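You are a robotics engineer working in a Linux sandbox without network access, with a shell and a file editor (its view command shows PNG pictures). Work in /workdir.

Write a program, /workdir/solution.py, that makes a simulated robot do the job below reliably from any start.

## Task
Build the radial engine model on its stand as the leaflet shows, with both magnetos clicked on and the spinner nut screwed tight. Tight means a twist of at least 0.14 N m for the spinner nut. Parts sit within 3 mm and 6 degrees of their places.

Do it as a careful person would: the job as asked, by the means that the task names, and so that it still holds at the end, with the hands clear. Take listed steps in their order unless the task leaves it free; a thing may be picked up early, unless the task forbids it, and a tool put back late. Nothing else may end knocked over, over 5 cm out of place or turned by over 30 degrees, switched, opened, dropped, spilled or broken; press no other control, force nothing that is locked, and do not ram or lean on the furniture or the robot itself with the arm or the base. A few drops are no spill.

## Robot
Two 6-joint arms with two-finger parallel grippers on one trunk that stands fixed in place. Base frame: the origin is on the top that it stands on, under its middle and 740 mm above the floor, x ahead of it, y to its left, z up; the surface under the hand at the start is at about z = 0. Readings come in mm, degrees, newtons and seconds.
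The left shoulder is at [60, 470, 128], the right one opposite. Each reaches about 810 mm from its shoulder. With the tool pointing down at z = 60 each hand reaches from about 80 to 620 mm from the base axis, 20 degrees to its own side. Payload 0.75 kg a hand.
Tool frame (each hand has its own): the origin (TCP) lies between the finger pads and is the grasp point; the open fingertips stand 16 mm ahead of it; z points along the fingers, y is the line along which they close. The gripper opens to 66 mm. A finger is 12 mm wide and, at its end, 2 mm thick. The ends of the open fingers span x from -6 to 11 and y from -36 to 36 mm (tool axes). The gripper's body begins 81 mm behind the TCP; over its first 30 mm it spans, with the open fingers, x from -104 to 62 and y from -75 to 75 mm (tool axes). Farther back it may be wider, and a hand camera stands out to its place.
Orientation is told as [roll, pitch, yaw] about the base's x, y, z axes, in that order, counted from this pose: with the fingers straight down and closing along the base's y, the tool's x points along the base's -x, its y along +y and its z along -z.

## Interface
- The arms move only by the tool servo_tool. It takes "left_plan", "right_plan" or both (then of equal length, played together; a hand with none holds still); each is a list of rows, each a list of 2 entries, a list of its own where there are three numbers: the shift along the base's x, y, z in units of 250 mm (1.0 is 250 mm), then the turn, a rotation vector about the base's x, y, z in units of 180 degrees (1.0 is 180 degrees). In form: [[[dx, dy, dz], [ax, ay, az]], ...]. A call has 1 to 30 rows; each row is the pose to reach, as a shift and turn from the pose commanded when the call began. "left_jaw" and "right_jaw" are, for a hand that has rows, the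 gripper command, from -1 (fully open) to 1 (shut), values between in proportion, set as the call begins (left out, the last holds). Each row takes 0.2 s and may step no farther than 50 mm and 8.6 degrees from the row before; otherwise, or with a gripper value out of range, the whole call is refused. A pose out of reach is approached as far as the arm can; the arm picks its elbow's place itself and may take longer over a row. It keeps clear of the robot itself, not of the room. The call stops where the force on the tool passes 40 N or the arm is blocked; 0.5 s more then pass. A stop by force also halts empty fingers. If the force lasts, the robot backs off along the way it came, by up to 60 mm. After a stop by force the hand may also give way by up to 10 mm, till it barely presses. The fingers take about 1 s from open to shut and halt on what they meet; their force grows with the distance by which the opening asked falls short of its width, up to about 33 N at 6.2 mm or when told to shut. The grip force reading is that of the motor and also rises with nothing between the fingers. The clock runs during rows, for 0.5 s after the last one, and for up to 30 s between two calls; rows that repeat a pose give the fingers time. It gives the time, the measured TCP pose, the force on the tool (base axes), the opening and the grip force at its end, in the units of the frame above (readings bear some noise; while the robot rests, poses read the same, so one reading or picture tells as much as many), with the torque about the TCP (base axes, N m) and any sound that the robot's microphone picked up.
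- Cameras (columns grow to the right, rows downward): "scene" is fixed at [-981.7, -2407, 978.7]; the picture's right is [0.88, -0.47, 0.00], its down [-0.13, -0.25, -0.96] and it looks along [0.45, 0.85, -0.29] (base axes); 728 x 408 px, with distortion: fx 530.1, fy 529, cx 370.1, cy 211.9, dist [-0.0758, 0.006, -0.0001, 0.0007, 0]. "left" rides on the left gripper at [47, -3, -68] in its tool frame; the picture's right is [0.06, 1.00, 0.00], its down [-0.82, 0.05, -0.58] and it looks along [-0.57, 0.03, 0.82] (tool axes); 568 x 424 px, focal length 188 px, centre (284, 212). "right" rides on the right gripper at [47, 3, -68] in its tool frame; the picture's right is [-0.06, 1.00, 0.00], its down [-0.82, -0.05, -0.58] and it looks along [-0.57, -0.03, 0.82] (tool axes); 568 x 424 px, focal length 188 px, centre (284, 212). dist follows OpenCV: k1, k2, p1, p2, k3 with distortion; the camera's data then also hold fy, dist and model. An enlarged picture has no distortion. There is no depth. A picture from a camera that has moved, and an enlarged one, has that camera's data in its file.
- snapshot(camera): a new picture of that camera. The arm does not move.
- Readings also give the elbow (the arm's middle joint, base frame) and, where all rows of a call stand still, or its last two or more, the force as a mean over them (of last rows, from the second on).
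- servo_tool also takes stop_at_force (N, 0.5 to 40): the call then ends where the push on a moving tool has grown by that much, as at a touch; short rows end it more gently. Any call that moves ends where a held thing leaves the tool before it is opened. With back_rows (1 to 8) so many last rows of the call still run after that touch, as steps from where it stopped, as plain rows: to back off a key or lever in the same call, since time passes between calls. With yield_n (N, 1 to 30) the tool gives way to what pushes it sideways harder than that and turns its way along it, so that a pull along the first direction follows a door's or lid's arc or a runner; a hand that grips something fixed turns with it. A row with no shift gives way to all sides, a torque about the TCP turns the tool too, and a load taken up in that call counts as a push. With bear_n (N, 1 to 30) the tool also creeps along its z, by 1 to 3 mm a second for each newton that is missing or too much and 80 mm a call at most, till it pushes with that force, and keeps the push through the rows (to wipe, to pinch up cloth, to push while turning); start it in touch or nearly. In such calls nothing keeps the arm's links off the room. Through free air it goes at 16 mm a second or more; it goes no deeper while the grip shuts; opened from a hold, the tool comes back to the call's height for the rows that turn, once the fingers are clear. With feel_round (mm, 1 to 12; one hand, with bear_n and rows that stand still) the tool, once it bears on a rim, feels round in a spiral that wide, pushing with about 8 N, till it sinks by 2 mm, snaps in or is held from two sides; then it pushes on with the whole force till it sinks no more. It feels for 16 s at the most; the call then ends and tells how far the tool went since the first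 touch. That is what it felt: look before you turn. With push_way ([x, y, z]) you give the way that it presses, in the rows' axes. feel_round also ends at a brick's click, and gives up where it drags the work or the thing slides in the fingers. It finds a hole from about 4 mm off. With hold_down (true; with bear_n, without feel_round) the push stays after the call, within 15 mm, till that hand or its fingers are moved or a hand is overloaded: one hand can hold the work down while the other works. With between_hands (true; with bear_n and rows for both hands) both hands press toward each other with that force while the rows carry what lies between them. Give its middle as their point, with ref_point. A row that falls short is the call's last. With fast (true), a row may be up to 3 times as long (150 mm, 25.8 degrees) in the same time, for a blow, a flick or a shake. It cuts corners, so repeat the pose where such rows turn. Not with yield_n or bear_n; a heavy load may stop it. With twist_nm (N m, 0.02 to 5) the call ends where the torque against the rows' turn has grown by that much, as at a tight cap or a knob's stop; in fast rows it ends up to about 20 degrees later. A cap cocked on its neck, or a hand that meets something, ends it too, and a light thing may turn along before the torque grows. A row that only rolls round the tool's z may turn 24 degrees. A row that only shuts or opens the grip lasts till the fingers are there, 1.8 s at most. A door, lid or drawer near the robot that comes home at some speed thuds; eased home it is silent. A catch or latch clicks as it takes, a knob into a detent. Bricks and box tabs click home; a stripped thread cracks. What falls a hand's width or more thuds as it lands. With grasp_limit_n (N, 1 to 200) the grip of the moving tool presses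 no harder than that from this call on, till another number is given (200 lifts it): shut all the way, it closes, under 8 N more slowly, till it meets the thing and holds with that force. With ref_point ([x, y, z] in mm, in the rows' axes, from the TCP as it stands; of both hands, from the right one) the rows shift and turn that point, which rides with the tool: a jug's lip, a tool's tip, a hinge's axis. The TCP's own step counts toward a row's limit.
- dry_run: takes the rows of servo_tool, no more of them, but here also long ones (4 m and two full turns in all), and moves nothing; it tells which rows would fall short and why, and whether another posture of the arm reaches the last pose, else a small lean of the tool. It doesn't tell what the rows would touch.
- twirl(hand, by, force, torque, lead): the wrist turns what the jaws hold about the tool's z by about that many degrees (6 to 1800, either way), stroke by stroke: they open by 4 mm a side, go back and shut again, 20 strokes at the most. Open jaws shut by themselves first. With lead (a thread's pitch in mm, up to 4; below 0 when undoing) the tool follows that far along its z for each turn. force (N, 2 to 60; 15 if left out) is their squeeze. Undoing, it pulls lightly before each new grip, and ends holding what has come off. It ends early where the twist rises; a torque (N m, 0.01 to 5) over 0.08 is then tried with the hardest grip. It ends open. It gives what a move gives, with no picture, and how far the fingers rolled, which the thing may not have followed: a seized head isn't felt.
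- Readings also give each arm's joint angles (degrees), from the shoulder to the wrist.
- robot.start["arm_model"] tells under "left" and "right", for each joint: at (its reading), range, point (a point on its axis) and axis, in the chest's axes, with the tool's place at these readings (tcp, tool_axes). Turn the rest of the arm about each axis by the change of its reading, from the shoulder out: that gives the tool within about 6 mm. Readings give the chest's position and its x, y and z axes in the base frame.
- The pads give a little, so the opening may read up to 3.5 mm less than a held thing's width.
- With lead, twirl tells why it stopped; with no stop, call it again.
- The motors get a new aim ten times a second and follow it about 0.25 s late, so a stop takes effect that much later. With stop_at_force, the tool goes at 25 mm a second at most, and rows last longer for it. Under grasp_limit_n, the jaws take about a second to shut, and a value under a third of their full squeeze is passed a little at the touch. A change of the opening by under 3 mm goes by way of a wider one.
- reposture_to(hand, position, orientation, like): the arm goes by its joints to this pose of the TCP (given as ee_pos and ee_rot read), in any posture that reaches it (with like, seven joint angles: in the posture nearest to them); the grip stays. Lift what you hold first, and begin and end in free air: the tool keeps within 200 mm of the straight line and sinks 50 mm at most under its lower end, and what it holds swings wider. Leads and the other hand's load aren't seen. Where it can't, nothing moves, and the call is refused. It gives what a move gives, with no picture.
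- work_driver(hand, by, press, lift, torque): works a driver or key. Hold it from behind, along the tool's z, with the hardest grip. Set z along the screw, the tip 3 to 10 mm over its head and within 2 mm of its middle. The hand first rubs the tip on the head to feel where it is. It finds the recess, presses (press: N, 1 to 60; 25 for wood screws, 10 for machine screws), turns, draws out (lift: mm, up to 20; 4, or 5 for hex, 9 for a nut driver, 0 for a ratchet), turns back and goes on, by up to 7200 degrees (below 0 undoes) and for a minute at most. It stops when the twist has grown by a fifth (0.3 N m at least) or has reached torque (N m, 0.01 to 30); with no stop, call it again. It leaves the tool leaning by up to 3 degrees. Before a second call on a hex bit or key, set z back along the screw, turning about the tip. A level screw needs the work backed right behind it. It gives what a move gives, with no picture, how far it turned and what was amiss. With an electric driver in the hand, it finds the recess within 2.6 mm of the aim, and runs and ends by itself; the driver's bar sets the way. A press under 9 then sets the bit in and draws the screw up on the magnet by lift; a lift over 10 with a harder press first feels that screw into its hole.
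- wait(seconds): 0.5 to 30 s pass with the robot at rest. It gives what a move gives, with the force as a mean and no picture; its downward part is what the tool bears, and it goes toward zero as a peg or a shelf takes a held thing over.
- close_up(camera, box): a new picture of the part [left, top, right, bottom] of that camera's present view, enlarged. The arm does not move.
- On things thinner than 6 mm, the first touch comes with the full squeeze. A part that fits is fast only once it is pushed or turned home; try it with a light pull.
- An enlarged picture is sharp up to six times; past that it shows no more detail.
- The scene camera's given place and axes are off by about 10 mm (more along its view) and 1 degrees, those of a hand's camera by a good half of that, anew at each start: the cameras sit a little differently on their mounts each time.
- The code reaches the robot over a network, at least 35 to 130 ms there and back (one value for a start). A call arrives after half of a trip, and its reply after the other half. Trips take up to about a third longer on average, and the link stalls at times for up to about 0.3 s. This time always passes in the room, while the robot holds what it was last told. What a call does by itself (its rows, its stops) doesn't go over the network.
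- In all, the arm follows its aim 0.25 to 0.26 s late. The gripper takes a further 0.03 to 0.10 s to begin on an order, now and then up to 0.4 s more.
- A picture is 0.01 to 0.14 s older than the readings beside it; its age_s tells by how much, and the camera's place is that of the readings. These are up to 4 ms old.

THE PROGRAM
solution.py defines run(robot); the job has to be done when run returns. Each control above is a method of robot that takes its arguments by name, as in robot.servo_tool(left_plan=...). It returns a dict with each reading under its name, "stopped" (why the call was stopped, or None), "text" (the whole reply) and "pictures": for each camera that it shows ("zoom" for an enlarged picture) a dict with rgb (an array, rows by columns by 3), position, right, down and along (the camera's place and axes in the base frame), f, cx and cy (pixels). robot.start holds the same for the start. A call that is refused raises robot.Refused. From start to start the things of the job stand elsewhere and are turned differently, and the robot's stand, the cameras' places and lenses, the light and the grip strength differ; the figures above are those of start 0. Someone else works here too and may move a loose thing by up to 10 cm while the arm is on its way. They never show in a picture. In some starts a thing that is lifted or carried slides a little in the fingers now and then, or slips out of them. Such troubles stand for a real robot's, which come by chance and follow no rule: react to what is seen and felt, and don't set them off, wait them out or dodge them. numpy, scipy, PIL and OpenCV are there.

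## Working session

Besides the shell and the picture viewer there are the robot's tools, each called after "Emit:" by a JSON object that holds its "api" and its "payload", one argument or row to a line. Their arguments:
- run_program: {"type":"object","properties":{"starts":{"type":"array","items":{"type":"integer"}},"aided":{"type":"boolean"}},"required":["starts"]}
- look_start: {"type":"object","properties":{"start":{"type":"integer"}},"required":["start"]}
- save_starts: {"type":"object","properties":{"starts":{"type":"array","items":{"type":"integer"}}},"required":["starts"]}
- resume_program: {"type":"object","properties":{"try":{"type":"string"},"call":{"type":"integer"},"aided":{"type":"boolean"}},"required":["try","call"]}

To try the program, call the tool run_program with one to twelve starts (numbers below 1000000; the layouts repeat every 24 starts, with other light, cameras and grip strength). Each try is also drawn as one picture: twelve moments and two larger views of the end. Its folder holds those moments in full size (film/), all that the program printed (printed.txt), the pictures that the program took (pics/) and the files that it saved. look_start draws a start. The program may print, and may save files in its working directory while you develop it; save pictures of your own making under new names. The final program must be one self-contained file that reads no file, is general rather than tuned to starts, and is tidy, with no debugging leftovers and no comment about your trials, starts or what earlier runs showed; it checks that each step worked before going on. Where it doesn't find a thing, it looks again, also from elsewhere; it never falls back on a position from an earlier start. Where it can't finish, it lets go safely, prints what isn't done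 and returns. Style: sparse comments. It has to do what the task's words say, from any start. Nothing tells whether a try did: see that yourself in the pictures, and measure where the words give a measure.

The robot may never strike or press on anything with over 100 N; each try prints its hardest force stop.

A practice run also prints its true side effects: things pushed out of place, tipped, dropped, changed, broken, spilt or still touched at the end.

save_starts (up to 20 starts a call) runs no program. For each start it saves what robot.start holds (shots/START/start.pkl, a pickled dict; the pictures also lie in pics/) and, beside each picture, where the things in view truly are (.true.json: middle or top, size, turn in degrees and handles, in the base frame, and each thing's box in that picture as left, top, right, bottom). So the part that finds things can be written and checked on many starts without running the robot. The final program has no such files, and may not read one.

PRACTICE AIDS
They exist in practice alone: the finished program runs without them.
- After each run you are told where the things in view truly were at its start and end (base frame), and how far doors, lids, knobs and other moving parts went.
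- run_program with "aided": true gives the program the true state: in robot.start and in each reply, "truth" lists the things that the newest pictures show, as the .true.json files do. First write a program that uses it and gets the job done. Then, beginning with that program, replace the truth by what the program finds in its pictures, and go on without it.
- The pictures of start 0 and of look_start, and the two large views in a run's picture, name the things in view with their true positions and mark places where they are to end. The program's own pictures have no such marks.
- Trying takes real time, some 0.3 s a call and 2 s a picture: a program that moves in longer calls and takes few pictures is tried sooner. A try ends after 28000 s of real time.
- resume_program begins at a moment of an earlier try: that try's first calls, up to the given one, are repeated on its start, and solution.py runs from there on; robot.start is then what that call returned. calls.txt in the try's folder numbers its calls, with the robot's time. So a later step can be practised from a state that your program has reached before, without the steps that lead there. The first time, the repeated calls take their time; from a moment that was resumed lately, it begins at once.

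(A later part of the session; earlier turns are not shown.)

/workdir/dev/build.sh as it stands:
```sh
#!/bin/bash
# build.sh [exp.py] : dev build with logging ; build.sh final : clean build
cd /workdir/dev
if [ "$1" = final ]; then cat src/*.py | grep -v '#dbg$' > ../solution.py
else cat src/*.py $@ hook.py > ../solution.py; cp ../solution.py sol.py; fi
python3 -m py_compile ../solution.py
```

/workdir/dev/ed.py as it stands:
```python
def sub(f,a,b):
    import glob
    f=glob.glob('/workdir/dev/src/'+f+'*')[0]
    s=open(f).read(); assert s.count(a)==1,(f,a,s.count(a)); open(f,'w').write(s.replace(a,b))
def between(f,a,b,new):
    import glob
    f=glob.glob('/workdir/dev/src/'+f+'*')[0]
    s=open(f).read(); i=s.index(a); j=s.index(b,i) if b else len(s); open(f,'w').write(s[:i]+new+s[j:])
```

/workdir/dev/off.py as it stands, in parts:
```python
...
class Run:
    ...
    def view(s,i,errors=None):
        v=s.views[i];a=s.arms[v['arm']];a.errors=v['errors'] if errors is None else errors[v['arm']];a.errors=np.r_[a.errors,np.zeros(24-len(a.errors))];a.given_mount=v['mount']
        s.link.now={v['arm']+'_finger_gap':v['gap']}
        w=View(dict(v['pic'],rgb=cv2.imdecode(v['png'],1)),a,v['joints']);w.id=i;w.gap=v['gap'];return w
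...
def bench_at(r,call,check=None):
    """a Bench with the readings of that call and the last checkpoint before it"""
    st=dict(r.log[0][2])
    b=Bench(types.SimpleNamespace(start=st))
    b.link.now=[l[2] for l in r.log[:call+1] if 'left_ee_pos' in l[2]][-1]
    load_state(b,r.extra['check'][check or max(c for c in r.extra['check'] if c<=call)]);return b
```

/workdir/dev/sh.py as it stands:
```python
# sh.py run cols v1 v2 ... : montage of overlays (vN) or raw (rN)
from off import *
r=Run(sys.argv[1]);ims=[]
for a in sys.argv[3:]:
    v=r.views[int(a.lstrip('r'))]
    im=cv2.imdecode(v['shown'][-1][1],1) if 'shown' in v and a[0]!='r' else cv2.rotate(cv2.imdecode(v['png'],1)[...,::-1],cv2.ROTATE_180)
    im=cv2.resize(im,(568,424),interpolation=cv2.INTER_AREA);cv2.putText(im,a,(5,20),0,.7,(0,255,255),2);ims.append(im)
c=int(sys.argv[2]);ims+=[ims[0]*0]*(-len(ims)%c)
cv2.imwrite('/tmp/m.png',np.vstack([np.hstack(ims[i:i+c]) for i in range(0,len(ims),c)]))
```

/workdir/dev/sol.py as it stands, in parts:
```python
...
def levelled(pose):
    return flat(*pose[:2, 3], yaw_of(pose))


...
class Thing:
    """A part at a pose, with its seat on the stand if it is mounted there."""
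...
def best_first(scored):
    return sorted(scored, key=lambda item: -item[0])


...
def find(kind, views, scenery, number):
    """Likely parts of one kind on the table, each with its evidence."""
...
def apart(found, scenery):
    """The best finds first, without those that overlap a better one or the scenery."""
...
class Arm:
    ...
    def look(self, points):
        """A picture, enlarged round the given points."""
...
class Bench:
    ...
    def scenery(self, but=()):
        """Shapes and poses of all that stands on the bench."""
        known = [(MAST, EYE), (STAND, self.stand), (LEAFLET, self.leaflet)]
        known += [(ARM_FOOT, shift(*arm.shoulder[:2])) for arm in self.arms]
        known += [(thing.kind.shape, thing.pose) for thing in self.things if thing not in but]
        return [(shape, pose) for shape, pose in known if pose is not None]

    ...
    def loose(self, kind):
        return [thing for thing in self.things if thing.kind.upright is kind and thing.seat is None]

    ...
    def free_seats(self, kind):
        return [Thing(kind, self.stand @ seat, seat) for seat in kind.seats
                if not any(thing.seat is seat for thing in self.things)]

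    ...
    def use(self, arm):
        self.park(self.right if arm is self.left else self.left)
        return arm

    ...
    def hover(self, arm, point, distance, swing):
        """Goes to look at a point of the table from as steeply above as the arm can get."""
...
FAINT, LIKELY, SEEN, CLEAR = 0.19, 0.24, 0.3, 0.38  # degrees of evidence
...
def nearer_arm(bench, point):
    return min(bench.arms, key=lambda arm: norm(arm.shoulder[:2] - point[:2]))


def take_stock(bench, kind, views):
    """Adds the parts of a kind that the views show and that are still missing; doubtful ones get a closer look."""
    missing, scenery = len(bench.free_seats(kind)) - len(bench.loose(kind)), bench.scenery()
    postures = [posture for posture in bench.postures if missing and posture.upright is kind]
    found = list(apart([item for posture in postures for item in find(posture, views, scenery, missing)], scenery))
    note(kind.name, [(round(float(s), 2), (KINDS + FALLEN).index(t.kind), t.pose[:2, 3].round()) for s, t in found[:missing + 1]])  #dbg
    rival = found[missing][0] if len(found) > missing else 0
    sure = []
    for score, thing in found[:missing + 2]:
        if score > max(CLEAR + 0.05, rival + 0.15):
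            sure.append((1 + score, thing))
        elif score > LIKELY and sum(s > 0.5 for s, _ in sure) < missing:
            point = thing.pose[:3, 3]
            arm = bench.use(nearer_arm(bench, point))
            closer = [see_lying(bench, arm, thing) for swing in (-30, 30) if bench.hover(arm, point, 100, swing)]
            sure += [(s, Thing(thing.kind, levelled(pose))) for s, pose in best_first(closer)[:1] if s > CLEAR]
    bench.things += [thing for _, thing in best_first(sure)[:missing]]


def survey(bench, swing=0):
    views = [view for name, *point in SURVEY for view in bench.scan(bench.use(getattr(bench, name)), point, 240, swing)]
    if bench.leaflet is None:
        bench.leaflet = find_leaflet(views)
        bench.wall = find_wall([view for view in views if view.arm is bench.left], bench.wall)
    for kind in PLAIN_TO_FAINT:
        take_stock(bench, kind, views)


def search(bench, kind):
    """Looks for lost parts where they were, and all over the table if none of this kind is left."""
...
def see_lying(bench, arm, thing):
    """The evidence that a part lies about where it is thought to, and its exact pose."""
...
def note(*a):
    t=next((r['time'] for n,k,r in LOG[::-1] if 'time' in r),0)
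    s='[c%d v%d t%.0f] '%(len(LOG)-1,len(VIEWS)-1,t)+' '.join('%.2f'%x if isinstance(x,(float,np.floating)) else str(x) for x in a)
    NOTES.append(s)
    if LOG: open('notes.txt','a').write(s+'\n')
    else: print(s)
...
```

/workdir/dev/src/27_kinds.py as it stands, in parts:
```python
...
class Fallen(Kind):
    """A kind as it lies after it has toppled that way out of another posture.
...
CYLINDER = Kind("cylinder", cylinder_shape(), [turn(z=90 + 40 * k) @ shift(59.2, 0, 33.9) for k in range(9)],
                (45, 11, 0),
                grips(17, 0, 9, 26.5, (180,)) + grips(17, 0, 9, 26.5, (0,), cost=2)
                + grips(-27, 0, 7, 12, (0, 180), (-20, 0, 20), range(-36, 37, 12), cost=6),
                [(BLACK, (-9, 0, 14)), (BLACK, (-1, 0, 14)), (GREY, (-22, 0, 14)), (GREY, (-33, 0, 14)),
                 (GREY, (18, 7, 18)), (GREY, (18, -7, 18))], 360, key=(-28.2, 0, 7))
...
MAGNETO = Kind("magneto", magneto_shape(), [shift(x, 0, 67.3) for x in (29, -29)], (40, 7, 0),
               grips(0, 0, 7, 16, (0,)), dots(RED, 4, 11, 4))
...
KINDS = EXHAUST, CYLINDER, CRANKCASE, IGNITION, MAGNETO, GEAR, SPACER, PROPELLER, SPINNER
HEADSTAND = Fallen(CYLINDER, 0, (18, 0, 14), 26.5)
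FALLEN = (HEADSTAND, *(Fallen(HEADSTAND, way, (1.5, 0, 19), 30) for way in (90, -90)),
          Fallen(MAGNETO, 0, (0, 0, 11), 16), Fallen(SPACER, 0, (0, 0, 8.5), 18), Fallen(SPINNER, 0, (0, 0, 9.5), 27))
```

```bash
cd /workdir/dev; grep -v -E 'settle|lower' ../runs/040_start73/notes.txt | cut -c1-150
```

```text
[c10 v1 t772] magneto [(0.84, 4, array([ 367., -287.])), (0.55, 12, array([275., -49.]))]
[c20 v3 t783] magneto []
[c20 v3 t783] PICK magneto 7.59 right 4.94 [274.88 -48.74] relay
[c22 v4 t790]   lying magneto 0.78 [ 0.47 -0.13 -0.56 -0.    0.01 -0.11]
[c26 v4 t800]   grasp [-0.17 -0.42 -0.86 -0.06 -0.06 -0.01] [-0.1  -0.51 -0.02  0.1   0.15  0.3 ] 14.80 23.7
[c28 v5 t802]   held magneto 14.80 0.79 [ 0.37 -0.25  0.28 -0.35 -0.43  0.49]
[c28 v5 t802] DELIVER 4.59 [ 290.   -107.81   10.4 ]
[c30 v6 t809]   held magneto 14.80 0.73 [ 0.08 -0.01 -0.19  0.07 -0.03 -0.09]
[c38 v7 t828]   lying brass spacer 0.50 [-1.23 -0.07  0.01  0.01  0.04  0.2 ]
[c45 v8 t848]   held brass spacer 16.40 0.72 [-3.68 -0.27  4.09  0.05  1.13  0.01]
[c61 v10 t870] brass spacer [(0.25, 6, array([431.,   7.])), (0.13, 13, array([499.,   5.]))]
[c63 v11 t875]   lying brass spacer 0.12 [ 0.72 -0.19  0.15  0.01  0.01  1.6 ]
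[c65 v12 t879]   lying brass spacer 0.13 [-1.01 -0.1   0.43  0.01  0.01 -1.5 ]
[c116 v22 t914] exhaust ring []
[c116 v22 t914] cylinder []
[c116 v22 t914] front crankcase []
[c116 v22 t914] ignition ring []
[c116 v22 t914] propeller [(0.7, 7, array([500.,  88.])), (0.2, 7, array([728., 424.]))]
[c116 v22 t914] magneto []
[c116 v22 t914] brass spacer [(0.51, 13, array([ 478., -323.])), (0.49, 13, array([430.,   5.]))]
[c118 v23 t930]   lying brass spacer 0.41 [ 3.83 -2.08 -0.29 -0.01 -0.25 -2.06]
[c120 v24 t933]   lying brass spacer 0.03 [-9.86 -0.09 -0.19  0.    0.08 -0.53]
[c123 v25 t942]   lying brass spacer 0.71 [ 1.3   0.   -0.57 -0.    0.06 -0.15]
[c125 v26 t945]   lying brass spacer 0.58 [ 0.51  0.25 -0.21  0.   -0.1  -0.19]
[c125 v26 t945] gear housing []
[c125 v26 t945] spinner nut []
[c125 v26 t945] PICK brass spacer 2.58 right 1.23 [431.12   6.35] relay
[c128 v27 t957]   lying brass spacer 0.76 [-1.57 -0.16 -0.99 -0.   -0.04  0.  ]
[c134 v27 t975]   grasp [-0.35  0.35 -1.05 -0.12 -0.28  0.02] [ 0.   -0.86 -0.25  0.22 -0.28  0.12] 16.70 24.0
[c136 v28 t977]   held brass spacer 16.70 0.90 [ 0.19 -0.26  0.24  0.2   0.    0.56]
[c136 v28 t977] DELIVER 1.03 [130.    24.25   0.  ]
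[c138 v29 t984]   held brass spacer 16.70 0.84 [-0.   -0.    0.02  0.   -0.    0.01]
[c143 v29 t994] PICK brass spacer 8.11 right 4.94 [130.    24.25] relay
[c146 v30 t1001]   lying brass spacer 0.73 [ 1.65 -0.2  -0.69 -0.   -0.01  0.12]
[c150 v30 t1011]   grasp [-0.88 -0.08  0.22 -0.04 -0.02 -0.13] [-1.23 -0.3   0.32 -0.04 -0.02 -0.13] 16.70 24.0
[c152 v31 t1013]   held brass spacer 16.70 0.85 [ 0.33 -0.27 -0.09  0.07  0.01 -0.18]
[c152 v31 t1013] DELIVER 5.00 [241.13 -35.75   5.95]
[c155 v32 t1023]   held brass spacer 16.70 0.84 [-0.07  0.    0.08  0.   -0.13 -0.  ]
[c164 v33 t1044]   lying spinner nut 0.56 [ 2.88  1.45  0.35 -0.03 -0.   -0.32]
[c172 v34 t1065]   held spinner nut 25.60 0.65 [-3.39  0.    1.56 -0.07 -1.64 -0.08]
[c188 v36 t1088] spinner nut [(0.27, 14, array([ 68., -50.])), (0.25, 8, array([ 241., -417.]))]
[c190 v37 t1098]   lying spinner nut 0.03 [  0.16  13.67   0.01  -0.    -0.   -16.6 ]
[c192 v38 t1104]   lying spinner nut 0.06 [ 3.96 -5.69  0.    0.   -0.    5.71]
[c194 v39 t1110]   lying spinner nut 0.12 [-1.84 12.9  -0.2   0.01  0.01  0.01]
[c196 v40 t1114]   lying spinner nut 0.13 [-1.94 11.27  0.95 -0.02  0.01  3.77]
[c248 v50 t1152] exhaust ring []
[c248 v50 t1152] cylinder []
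[c248 v50 t1152] front crankcase []
[c248 v50 t1152] ignition ring []
[c248 v50 t1152] propeller []
[c248 v50 t1152] magneto []
[c248 v50 t1152] brass spacer []
[c248 v50 t1152] gear housing []
[c248 v50 t1152] spinner nut [(0.42, 14, array([ 124., -171.])), (0.34, 8, array([ 479., -334.]))]
[c250 v51 t1186]   lying spinner nut 0.18 [-5.61  0.92 -0.53  0.   -0.08  3.55]
[c252 v52 t1189]   lying spinner nut 0.16 [-4.99  0.2  -0.25 -0.    0.04  8.81]
[c254 v53 t1195]   lying spinner nut 0.29 [ 0.37 -0.46 -0.75 -0.01 -0.02 -1.2 ]
[c256 v54 t1198]   lying spinner nut 0.23 [-1.57  0.06 -0.26  0.03  0.02  0.02]
[c308 v64 t1237] exhaust ring []
[c308 v64 t1237] cylinder []
[c308 v64 t1237] front crankcase []
[c308 v64 t1237] ignition ring []
[c308 v64 t1237] propeller []
[c308 v64 t1237] magneto []
[c308 v64 t1237] brass spacer []
[c308 v64 t1237] gear housing []
[c308 v64 t1237] spinner nut [(0.46, 14, array([ 125., -171.])), (0.4, 14, array([ 479., -335.]))]
[c310 v65 t1271]   lying spinner nut 0.20 [-5.92  1.78  0.01  0.   -0.05  0.86]
[c312 v66 t1274]   lying spinner nut 0.15 [-5.7  -0.23 -0.18  0.    0.02  1.83]
[c314 v67 t1280]   lying spinner nut 0.32 [ 0.45  0.21 -0.14  0.   -0.01  4.33]
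[c316 v68 t1284]   lying spinner nut 0.27 [-0.84 -0.14  0.31  0.   -0.01  2.64]
[c317 v68 t1287] real s 885.20 cpu 114.81 rss 393
```

```bash
cd /workdir/dev; grep -c '  > ' ../runs/040_start73/notes.txt; python3 sh.py 040_start73 3 34 51 52 53 23 11; python3 -c "
import cv2
cv2.imwrite('/tmp/m.png',cv2.resize(cv2.imread('/tmp/m.png'),None,fx=.7,fy=.7))"
```

```text
0
```

View /tmp/m.png

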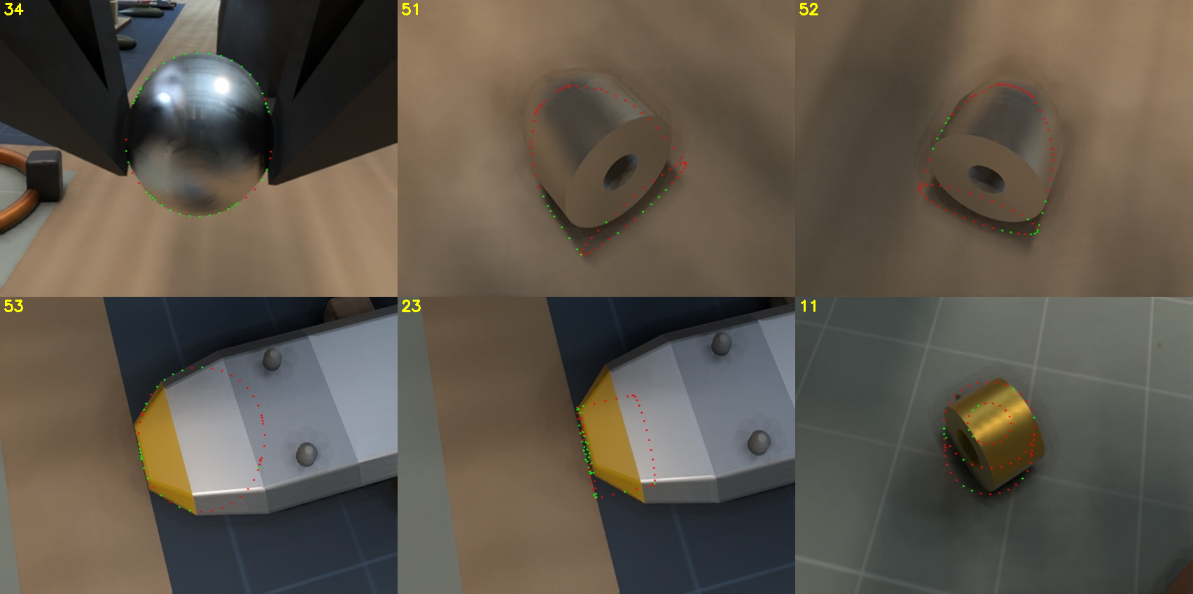

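```bash
cd /workdir/dev; cat > /tmp/e.py <<'E'
s=open('src/27_kinds.py').read()
s=s[:s.index('FALLEN =')]+'''FALLEN = (HEADSTAND, *(Fallen(HEADSTAND, way, (1.5, 0, 19), 30) for way in (90, -90)),
          Fallen(MAGNETO, 0, (0, 0, 11), 16))
'''
open('src/27_kinds.py','w').write(s)
E
python3 /tmp/e.py; ./build.sh; cat > /tmp/a.py <<'E'
from off import *
ALL=KINDS+FALLEN
def test(r,ids,kind,n,scenery):
    views=[r.view(i) for i in ids]
    f=[it for k in ALL if k.upright is kind for it in find(k,views,scenery,n)]
    out=[]
    for s,t in list(apart(f,scenery))[:n+1]:
        o=max([x for x,u in f if u.kind is not t.kind and norm((u.pose-t.pose)[:2,3])<25],default=0)
        out.append('%d:%.2f/%.2f'%(ALL.index(t.kind),s,o))
    print(r.dir[-11:],kind.name,*out,flush=True)
if sys.argv[1]=='0':
    r=Run('037_start73');b=bench_at(r,188)
    sc=b.scenery(b.loose(MAGNETO))
    test(r,(50,51),MAGNETO,2,sc);test(r,(58,59),MAGNETO,2,sc)
for d in sorted(glob.glob('/workdir/runs/035_*'))[int(sys.argv[1])::2]:
    r=Run(d);c=min(r.extra['check']);b=bench_at(r,c)
    v=int(re.search(r' v(\d+) .*leaflet',open(d+'/notes.txt').read())[1])
    for kind,n in ((CYLINDER,9),(MAGNETO,2)): test(r,range(v-9,v+1),kind,n,b.scenery(b.loose(kind)))
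E
(PYTHONPATH=.:$PYTHONPATH timeout 570 python3 /tmp/a.py 0 > /tmp/o0.txt 2>&1 & PYTHONPATH=.:$PYTHONPATH timeout 570 python3 /tmp/a.py 1 > /tmp/o1.txt 2>&1; wait); cat /tmp/o?.txt
```

```text
037_start73 magneto 12:0.57/0.26
037_start73 magneto 12:0.67/0.41 12:0.53/0.25 4:0.20/0.67
035_start72 cylinder 1:0.55/0.37 1:0.53/0.32 1:0.53/0.39 1:0.52/0.33 1:0.51/0.41 1:0.51/0.33 1:0.49/0.35 1:0.47/0.27 1:0.45/0.36 9:0.24/0.14
035_start72 magneto 4:0.68/0.22 4:0.67/0.41
035_start74 cylinder 1:0.55/0.36 1:0.49/0.36 1:0.48/0.35 1:0.48/0.34 1:0.48/0.39 1:0.47/0.40 1:0.46/0.33 1:0.42/0.31 1:0.42/0.32 11:0.21/0.21
035_start74 magneto 4:0.67/0.33 4:0.52/0.17 4:0.03/0.33
035_start77 cylinder 1:0.53/0.38 1:0.52/0.37 1:0.52/0.32 1:0.51/0.35 1:0.51/0.39 1:0.49/0.38 1:0.49/0.28 1:0.47/0.41 1:0.45/0.35 10:0.24/0.20
035_start77 magneto 4:0.76/0.32 4:0.71/0.36 4:0.03/0.36
035_start89 cylinder 1:0.56/0.37 1:0.53/0.33 1:0.49/0.32 1:0.48/0.32 1:0.47/0.35 1:0.46/0.34 1:0.44/0.23 1:0.41/0.32 11:0.36/0.35 9:0.24/0.22
035_start89 magneto 4:0.71/0.21 4:0.69/0.36
035_start94 cylinder 1:0.57/0.37 1:0.51/0.36 1:0.50/0.40 1:0.49/0.37 1:0.49/0.37 1:0.48/0.41 1:0.48/0.35 1:0.48/0.34 1:0.47/0.36 10:0.32/0.24
035_start94 magneto 4:0.81/0.23 4:0.69/0.36
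035_start73 cylinder 1:0.51/0.37 1:0.51/0.33 1:0.51/0.36 1:0.50/0.40 1:0.49/0.33 1:0.46/0.39 1:0.45/0.32 1:0.44/0.31 1:0.30/0.21 9:0.18/0.16
035_start73 magneto 4:0.76/0.27 4:0.75/0.33
035_start75 cylinder 1:0.54/0.39 1:0.51/0.36 1:0.50/0.34 1:0.49/0.36 1:0.48/0.37 1:0.47/0.33 1:0.45/0.32 1:0.44/0.30 1:0.44/0.31 11:0.26/0.21
035_start75 magneto 4:0.73/0.37 4:0.46/0.21 4:0.00/0.37
035_start86 cylinder 1:0.52/0.32 1:0.51/0.35 1:0.50/0.37 1:0.50/0.39 1:0.50/0.38 1:0.50/0.35 1:0.49/0.38 1:0.46/0.41 10:0.38/0.23 1:0.32/0.23
035_start86 magneto 4:0.80/0.27 4:0.64/0.43
035_start90 cylinder 1:0.56/0.40 1:0.53/0.35 1:0.53/0.38 1:0.53/0.43 1:0.52/0.40 1:0.52/0.31 1:0.51/0.37 1:0.48/0.33 1:0.46/0.33 9:0.18/0.00
035_start90 magneto 4:0.60/0.26 4:0.60/0.38
035_start95 cylinder 1:0.55/0.40 1:0.53/0.36 1:0.52/0.36 1:0.51/0.34 1:0.49/0.31 1:0.49/0.39 1:0.48/0.36 1:0.48/0.31 1:0.46/0.34 10:0.19/0.16
035_start95 magneto 4:0.72/0.33 4:0.71/0.37
```

```bash
cd /workdir/dev; cat > /tmp/e.py <<'E'
from ed import *
between('70','def take_stock','def survey','''def look_closer(bench, point, candidates):
    """Checks the likeliest find of each posture near a point; gives the clearest, if it is clear enough."""
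    near = {thing.kind: thing for _, thing in best_first(candidates)[::-1] if norm(thing.pose[:3, 3] - point) < 25}
    arm, seen = bench.use(nearer_arm(bench, point)), []
    for swing in (-30, 30):
        for thing in near.values() if bench.hover(arm, point, 100, swing) else ():
            score, pose = see_lying(bench, arm, thing)
            if score > CLEAR:
                seen.append((score, Thing(thing.kind, levelled(pose))))
    return best_first(seen)[:1]


def take_stock(bench, kind, views):
    """Adds the parts of a kind that the views show and that are still missing; doubtful ones get a closer look."""
    missing, scenery = len(bench.free_seats(kind)) - len(bench.loose(kind)), bench.scenery()
    candidates = [candidate for posture in bench.postures if missing and posture.upright is kind
                  for candidate in find(posture, views, scenery, missing)]
    found = list(apart(candidates, scenery))
    note(kind.name, [(round(float(s), 2), (KINDS + FALLEN).index(t.kind), t.pose[:2, 3].round()) for s, t in found[:missing + 1]])  #dbg
    rival = found[missing][0] if len(found) > missing else 0
    sure = []
    for score, thing in found[:missing + 2]:
        if score > max(CLEAR + 0.05, rival + 0.15):
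            sure.append((1 + score, thing))
        elif score > LIKELY and sum(s > 0.5 for s, _ in sure) < missing:
            sure += look_closer(bench, thing.pose[:3, 3], candidates)
    bench.things += [thing for _, thing in best_first(sure)[:missing]]


''')
E
PYTHONPATH=. python3 /tmp/e.py; cat src/65_calib.py; sed -n 110,170p src/30_view.py; awk -F'[c ]' '$2>=85 && $2<=150' ../runs/035_start72/notes.txt | grep -v -E 'settle|\[\]' | cut -c1-150
```

```text
# ---------------------------------------------------------------- calibration

ERROR_SLACK = np.array([1.5, 1, 1, 3, 3, 3, 1e-3, 0.15, 0.15, 0.3, 0.3, 1e-3,
                        4, 4, 4, 0.7, 0.7, 0.7, 4, 4, 4, 0.5, 0.5, 1e-3])
FREE = (30, 30, 30, 6, 6, 6)
STAND_SIGHTS = (  # arm, swing round the stand, lean, roll
    ("left", 0, 20, 0), ("left", -45, 10, 0), ("left", 0, 0, 100), ("left", 0, -20, 0), ("left", 45, 10, 0),
    ("left", 0, 0, -100), ("right", 0, 32, 0), ("right", -35, 20, 0), ("right", 0, 35, 60), ("right", 0, 5, 0),
    ("right", 35, 20, 0), ("right", 0, 35, -60), ("left", 0, 0, 0))


def spot_stand(view):
    """The likeliest place of the stand by its colours: blue within black within brown, on a light bench."""
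    step = 4
    grid = np.stack([*np.mgrid[-60:620:step, -340:480:step], np.full((170, 205), 32)], -1)
    seen = view.shows(grid.reshape(-1, 3)).reshape(grid.shape[:2]).astype(np.float32)
    logs = np.log(view.tones(view.pixels(grid)) + 8)
    distance = step * np.hypot(*np.mgrid[-32:33, -32:33])

    def band(values, inner, outer):
        kernel = ((distance >= inner) & (distance < outer)).astype(np.float32)
        kernel /= kernel.sum()
        share = cv2.filter2D(seen, -1, kernel)
        return np.where(share > 0.45, cv2.filter2D(values * seen, -1, kernel) / (share + 1e-6), np.nan)

    blue, light = logs[..., 2] - logs[..., 0], logs.mean(2)
    score = np.minimum.reduce([band(blue, 0, 36) - band(blue, 48, 66), band(blue, 48, 66) - band(blue, 72, 88),
                               (band(light, 104, 126) - band(light, 48, 88)) / 2])
    score = np.nan_to_num(score, nan=-1)
    best = np.unravel_index(score.argmax(), score.shape)
    return flat(*grid[best][:2])


def fit_stand(view, pose):
    """The stand as an arm that is not yet calibrated sees it, within a half slot's turn of that pose."""
    starts = [slide(view, STAND, pose @ turn(z=yaw), 50, (0.9, 0.95, 1, 1.05, 1.1), 3) for yaw in range(-15, 21, 5)]
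    fits = [Fit([view], STAND, start, FREE, (6, 4, 2.5, 1.5)) for start in starts]
    best = max(fits, key=lambda fit: fit.quality).pose
    slots = round(yaw_of(inv(pose) @ best) / 40)
    return Fit([view], STAND, best @ turn(z=-40 * slots), FREE, (6, 4, 3, 2, 1.5, 1))


class Calibration:
    """Joint offsets, flex, camera mounts and footing of the arms, from sights of the stand."""

    def __init__(self, arms, stand):
        self.arms, self.stand = arms, stand
        self.sights = []

    def add(self, view, fit):
        floor = np.diag(np.square([0.15] * 3 + [0.05] * 3))
        weight = np.linalg.cholesky(inv(inv(fit.stiffness + 1e-4 * np.eye(6)) + floor)).T
        self.sights.append((view, view.back @ fit.pose, weight))

    def misfits(self):
        for view, seen, weight in self.sights:
            view.place()
            found = view.pose @ seen
            yield weight @ np.r_[found[:3, 3] - self.stand[:3, 3], untwist(found @ inv(self.stand))[3:]]

    def solve(self):
        def residuals(v):
            self.stand = flat(*v[:3])
            for arm, errors in zip(self.arms, v[3:].reshape(2, -1)):
                arm.errors = errors * ERROR_SLACK
            return np.concatenate([v[3:], *(m / (1 + m @ m / 30) ** 0.25 for m in self.misfits())])

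        guess = np.concatenate([self.stand[:2, 3], [yaw_of(self.stand)], *(a.errors / ERROR_SLACK for a in self.arms)])
        residuals(least_squares(residuals, guess, method="lm", max_nfev=8 * len(guess)).x)


def first_sight(bench):
    left = bench.use(bench.left)
    for heading, out in ((-58, 400), (-75, 330), (-45, 330), (-65, 470)):
        bench.travel(left, shift(*(left.shoulder + out * radial(heading))[:2], 260) @ pointing(heading, 4), WIDEST)
        stand = spot_stand(left.look_wide())
        view = left.look(moved(stand, STAND.corners * 1.15))
        fit = fit_stand(view, stand)
        note("spot", stand[:2, 3], fit.quality, fit.count)  #dbg
        if fit.quality > 0.58 and fit.count > 330:
            return view, fit
    raise Trouble("the stand was not found")


def calibrate(bench):
    """Finds the stand, and from views all round it what each arm's readings are off by."""
    view, fit = first_sight(bench)
    bench.stand = levelled(fit.pose)
    calibration, unsure = Calibration(bench.arms, bench.stand), []
    calibration.add(view, fit)
    for name, swing, lean, roll in STAND_SIGHTS:
        arm = bench.use(getattr(bench, name))
        middle = moved(bench.stand, 45 * UP)
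        facing = pointing(arm.heading(middle) + swing, lean) @ turn(z=roll)
        poses = (shift(*(middle - moved(facing @ arm.mount(), far * UP))) @ facing for far in range(230, 520, 15))
        pose = bench.first_clear(arm, (pose for pose in poses if pose[2, 3] > 175))
        if pose is not None:
            bench.travel(arm, pose, WIDEST)
            view = arm.look(moved(bench.stand, STAND.corners * 1.15))
            fit = fit_stand(view, bench.stand)
            note("  sight", name, fit.quality, untwist(inv(bench.stand) @ fit.pose))  #dbg
            if fit.quality > 0.58:
                calibration.add(view, fit)
                calibration.solve()
                bench.stand = calibration.stand
            elif name in unsure:
                raise Trouble("the stand is not where it was seen")
            else:
                unsure.append(name)
    note("misfits", np.array([norm(m) for m in calibration.misfits()]), abs(bench.right.errors / ERROR_SLACK).max())  #dbg
    if max(norm(misfit) for misfit in calibration.misfits()) > 9:
        raise Trouble("the views of the stand disagree")
    views = [view for view, _, _ in calibration.sights]
    bench.stand = best_turn(views, STAND_MARKS, STAND, bench.stand, range(0, 360, 40))
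    note("stand", untwist(bench.stand))  #dbg

class Fit:
    """Draws a thing's outline onto the edges in the views.

    slack is how far the pose may plausibly be off, as shifts and turns in the axes of about.
    widths are the distances in pixels over which an edge attracts, from coarse to fine.
    """

    def __init__(self, views, shape, pose, slack, widths, others=(), about=None, expected=None):
        expected = pose if expected is None else expected
        about = shift(*expected[:3, 3]) if about is None else about
        prior = np.diag(1 / np.square(np.array(slack, float)))
        back = inv(about)
        for width in widths:
            found = []
            for view in views:
                points, pixels, normals = view.outline(shape, pose, others)
                if len(points):
                    found.append((view, points, normals, *view.edges_near(pixels, normals, 2.5 * width + 1)))
            for _ in range(5):
                stiffness, pull, weights = np.zeros((6, 6)), np.zeros(6), [np.zeros(1)]
                for view, points, normals, places, strengths in found:
                    world = moved(pose, points)
                    gaps = places - (view.pixels(world) * normals).sum(1, keepdims=True)
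                    votes = strengths * np.exp(-0.5 * (gaps / width) ** 2)
                    total = votes.sum(1)
                    local = moved(view.back, world)
                    depth = -(normals * local[:, :2]).sum(1) / local[:, 2]
                    rate = view.focal / local[:, 2:] * np.c_[normals, depth] @ (view.back @ about)[:3, :3]
                    rates = np.c_[rate, np.radians(np.cross(moved(back, world), rate))]
                    weights.append(total / (total + 0.3))
                    weighted = rates.T * weights[-1] / width ** 2
                    stiffness += weighted @ rates
                    pull += weighted @ ((votes * gaps).sum(1) / (total + 1e-9))
                pull += prior @ untwist(back @ expected @ inv(pose) @ about)
                pose = about @ twist(np.linalg.solve(stiffness + prior, pull)) @ back @ pose
        weights = np.concatenate(weights)
        self.pose, self.stiffness = pose, stiffness
        self.count = len(weights) - 1
        self.quality = weights.sum() / max(self.count, 12)


def slide(view, shape, pose, reach, scales, blur):
    """Slides an outline over the picture by up to reach pixels; gives the pose at which it matches best."""
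    points, pixels, normals = view.outline(shape, pose)
    if len(points) < 8:
        return pose
    every = len(points) // 200 + 1
    middle = moved(pose, points).mean(0)
    anchor = view.pixels(middle)
    steps = np.mgrid[-reach:reach + 1:blur, -reach:reach + 1:blur].reshape(2, -1).T
    slopes = view.slopes(blur)
    scores = np.array([edge_match(slopes, anchor + scale * (pixels[::every] - anchor) + steps[:, None],
                                  normals[::every]) for scale in scales])
    i, k = np.unravel_index(scores.argmax(), scores.shape)
    there = view.eye + view.rays(anchor + steps[k]) * moved(view.back, middle)[2] / scales[i]
    return shift(*(there - middle)) @ pose

[c85 v23 t137]   lying exhaust ring 0.80 [1.08 1.77 0.06 0.1  0.02 2.67]
[c89 v23 t146]   grasp [-0.11  0.75 -0.45  0.13  0.15 -0.11] [-0.27  0.75  0.03  0.14 -0.05 -0.11] 10.70 32.9
[c90 v23 t148] TROUBLE the exhaust ring is not in the fingers
[c91 v23 t149]   > servo_tool stopped in row 1 (left hand): the held thing left the tool; the commanded pose is now the measured one stopped in row 1 
[c91 v23 t149] TROUBLE the left hand was stopped on its way
[c142 v33 t182] exhaust ring [(0.82, array([423., -21.]))]
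[c142 v33 t182] PICK exhaust ring 4.76 left 1.23 [422.66 -20.5 ] 
[c145 v34 t197]   lying exhaust ring 0.80 [-0.16  1.09  0.07  0.1  -0.04 -2.52]
[c149 v34 t206]   grasp [-0.25  1.53 -0.39 -0.05  0.12  0.03] [ 0.17  1.36  0.52 -0.05  0.02  0.03] 11.00 33.0
```

```bash
cd /workdir/dev; ls; ls src; wc -l src/*; cat build.sh; cat sumr.sh
```

```text
a1.py
a10.py
a11.py
a12.py
a13.py
a2.py
a3.py
a4.py
a5.py
a6.py
a7.py
a7b.py
a8.py
a9.py
bak
base0.py
bias.py
build.sh
cases
d1.py
d2.py
e1.py
e2.py
ed.py
exp_drop.py
exp_fall.py
hook.py
lay.png
lay.py
lint.py
m.png
m2.png
mc.py
mc2.py
models.py
mont.py
o1.txt
o11.pkl
o12.pkl
o2.txt
o6.pkl
off.py
p1.py
plot.py
res.py
sh.py
shape0.py
sol.py
src
st.py
sumr.sh
t.py
t1.py
t10.py
t11.py
t2.py
t3.py
t4.py
t5.py
t6.py
t7.py
t8.py
t9.py
x1.py
x2.py
x3.py
x4.py
x5.py
x6.py
10_geom.py
20_shape.py
25_parts.py
27_kinds.py
30_view.py
35_find.py
40_arm.py
60_bench.py
65_calib.py
70_survey.py
75_plan.py
80_work.py
   92 src/10_geom.py
  121 src/20_shape.py
  144 src/25_parts.py
  122 src/27_kinds.py
  167 src/30_view.py
  163 src/35_find.py
  255 src/40_arm.py
  199 src/60_bench.py
  116 src/65_calib.py
  171 src/70_survey.py
  129 src/75_plan.py
  414 src/80_work.py
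 2093 total
#!/bin/bash
# build.sh [exp.py] : dev build with logging ; build.sh final : clean build
cd /workdir/dev
if [ "$1" = final ]; then cat src/*.py | grep -v '#dbg$' > ../solution.py
else cat src/*.py $@ hook.py > ../solution.py; cp ../solution.py sol.py; fi
python3 -m py_compile ../solution.py
#!/bin/bash
for d in /workdir/runs/$1*; do echo "== $(basename $d) picks $(grep -c PICK $d/notes.txt) lowers $(grep -c '  down' $d/notes.txt)"; grep -E 'TROUBLE|  >|REFUSED|TIGHT|relay|real s|Error|closer' $d/notes.txt | grep -v dry_run | grep -v "None heard: snap" | cut -c1-${2:-170}; done
```

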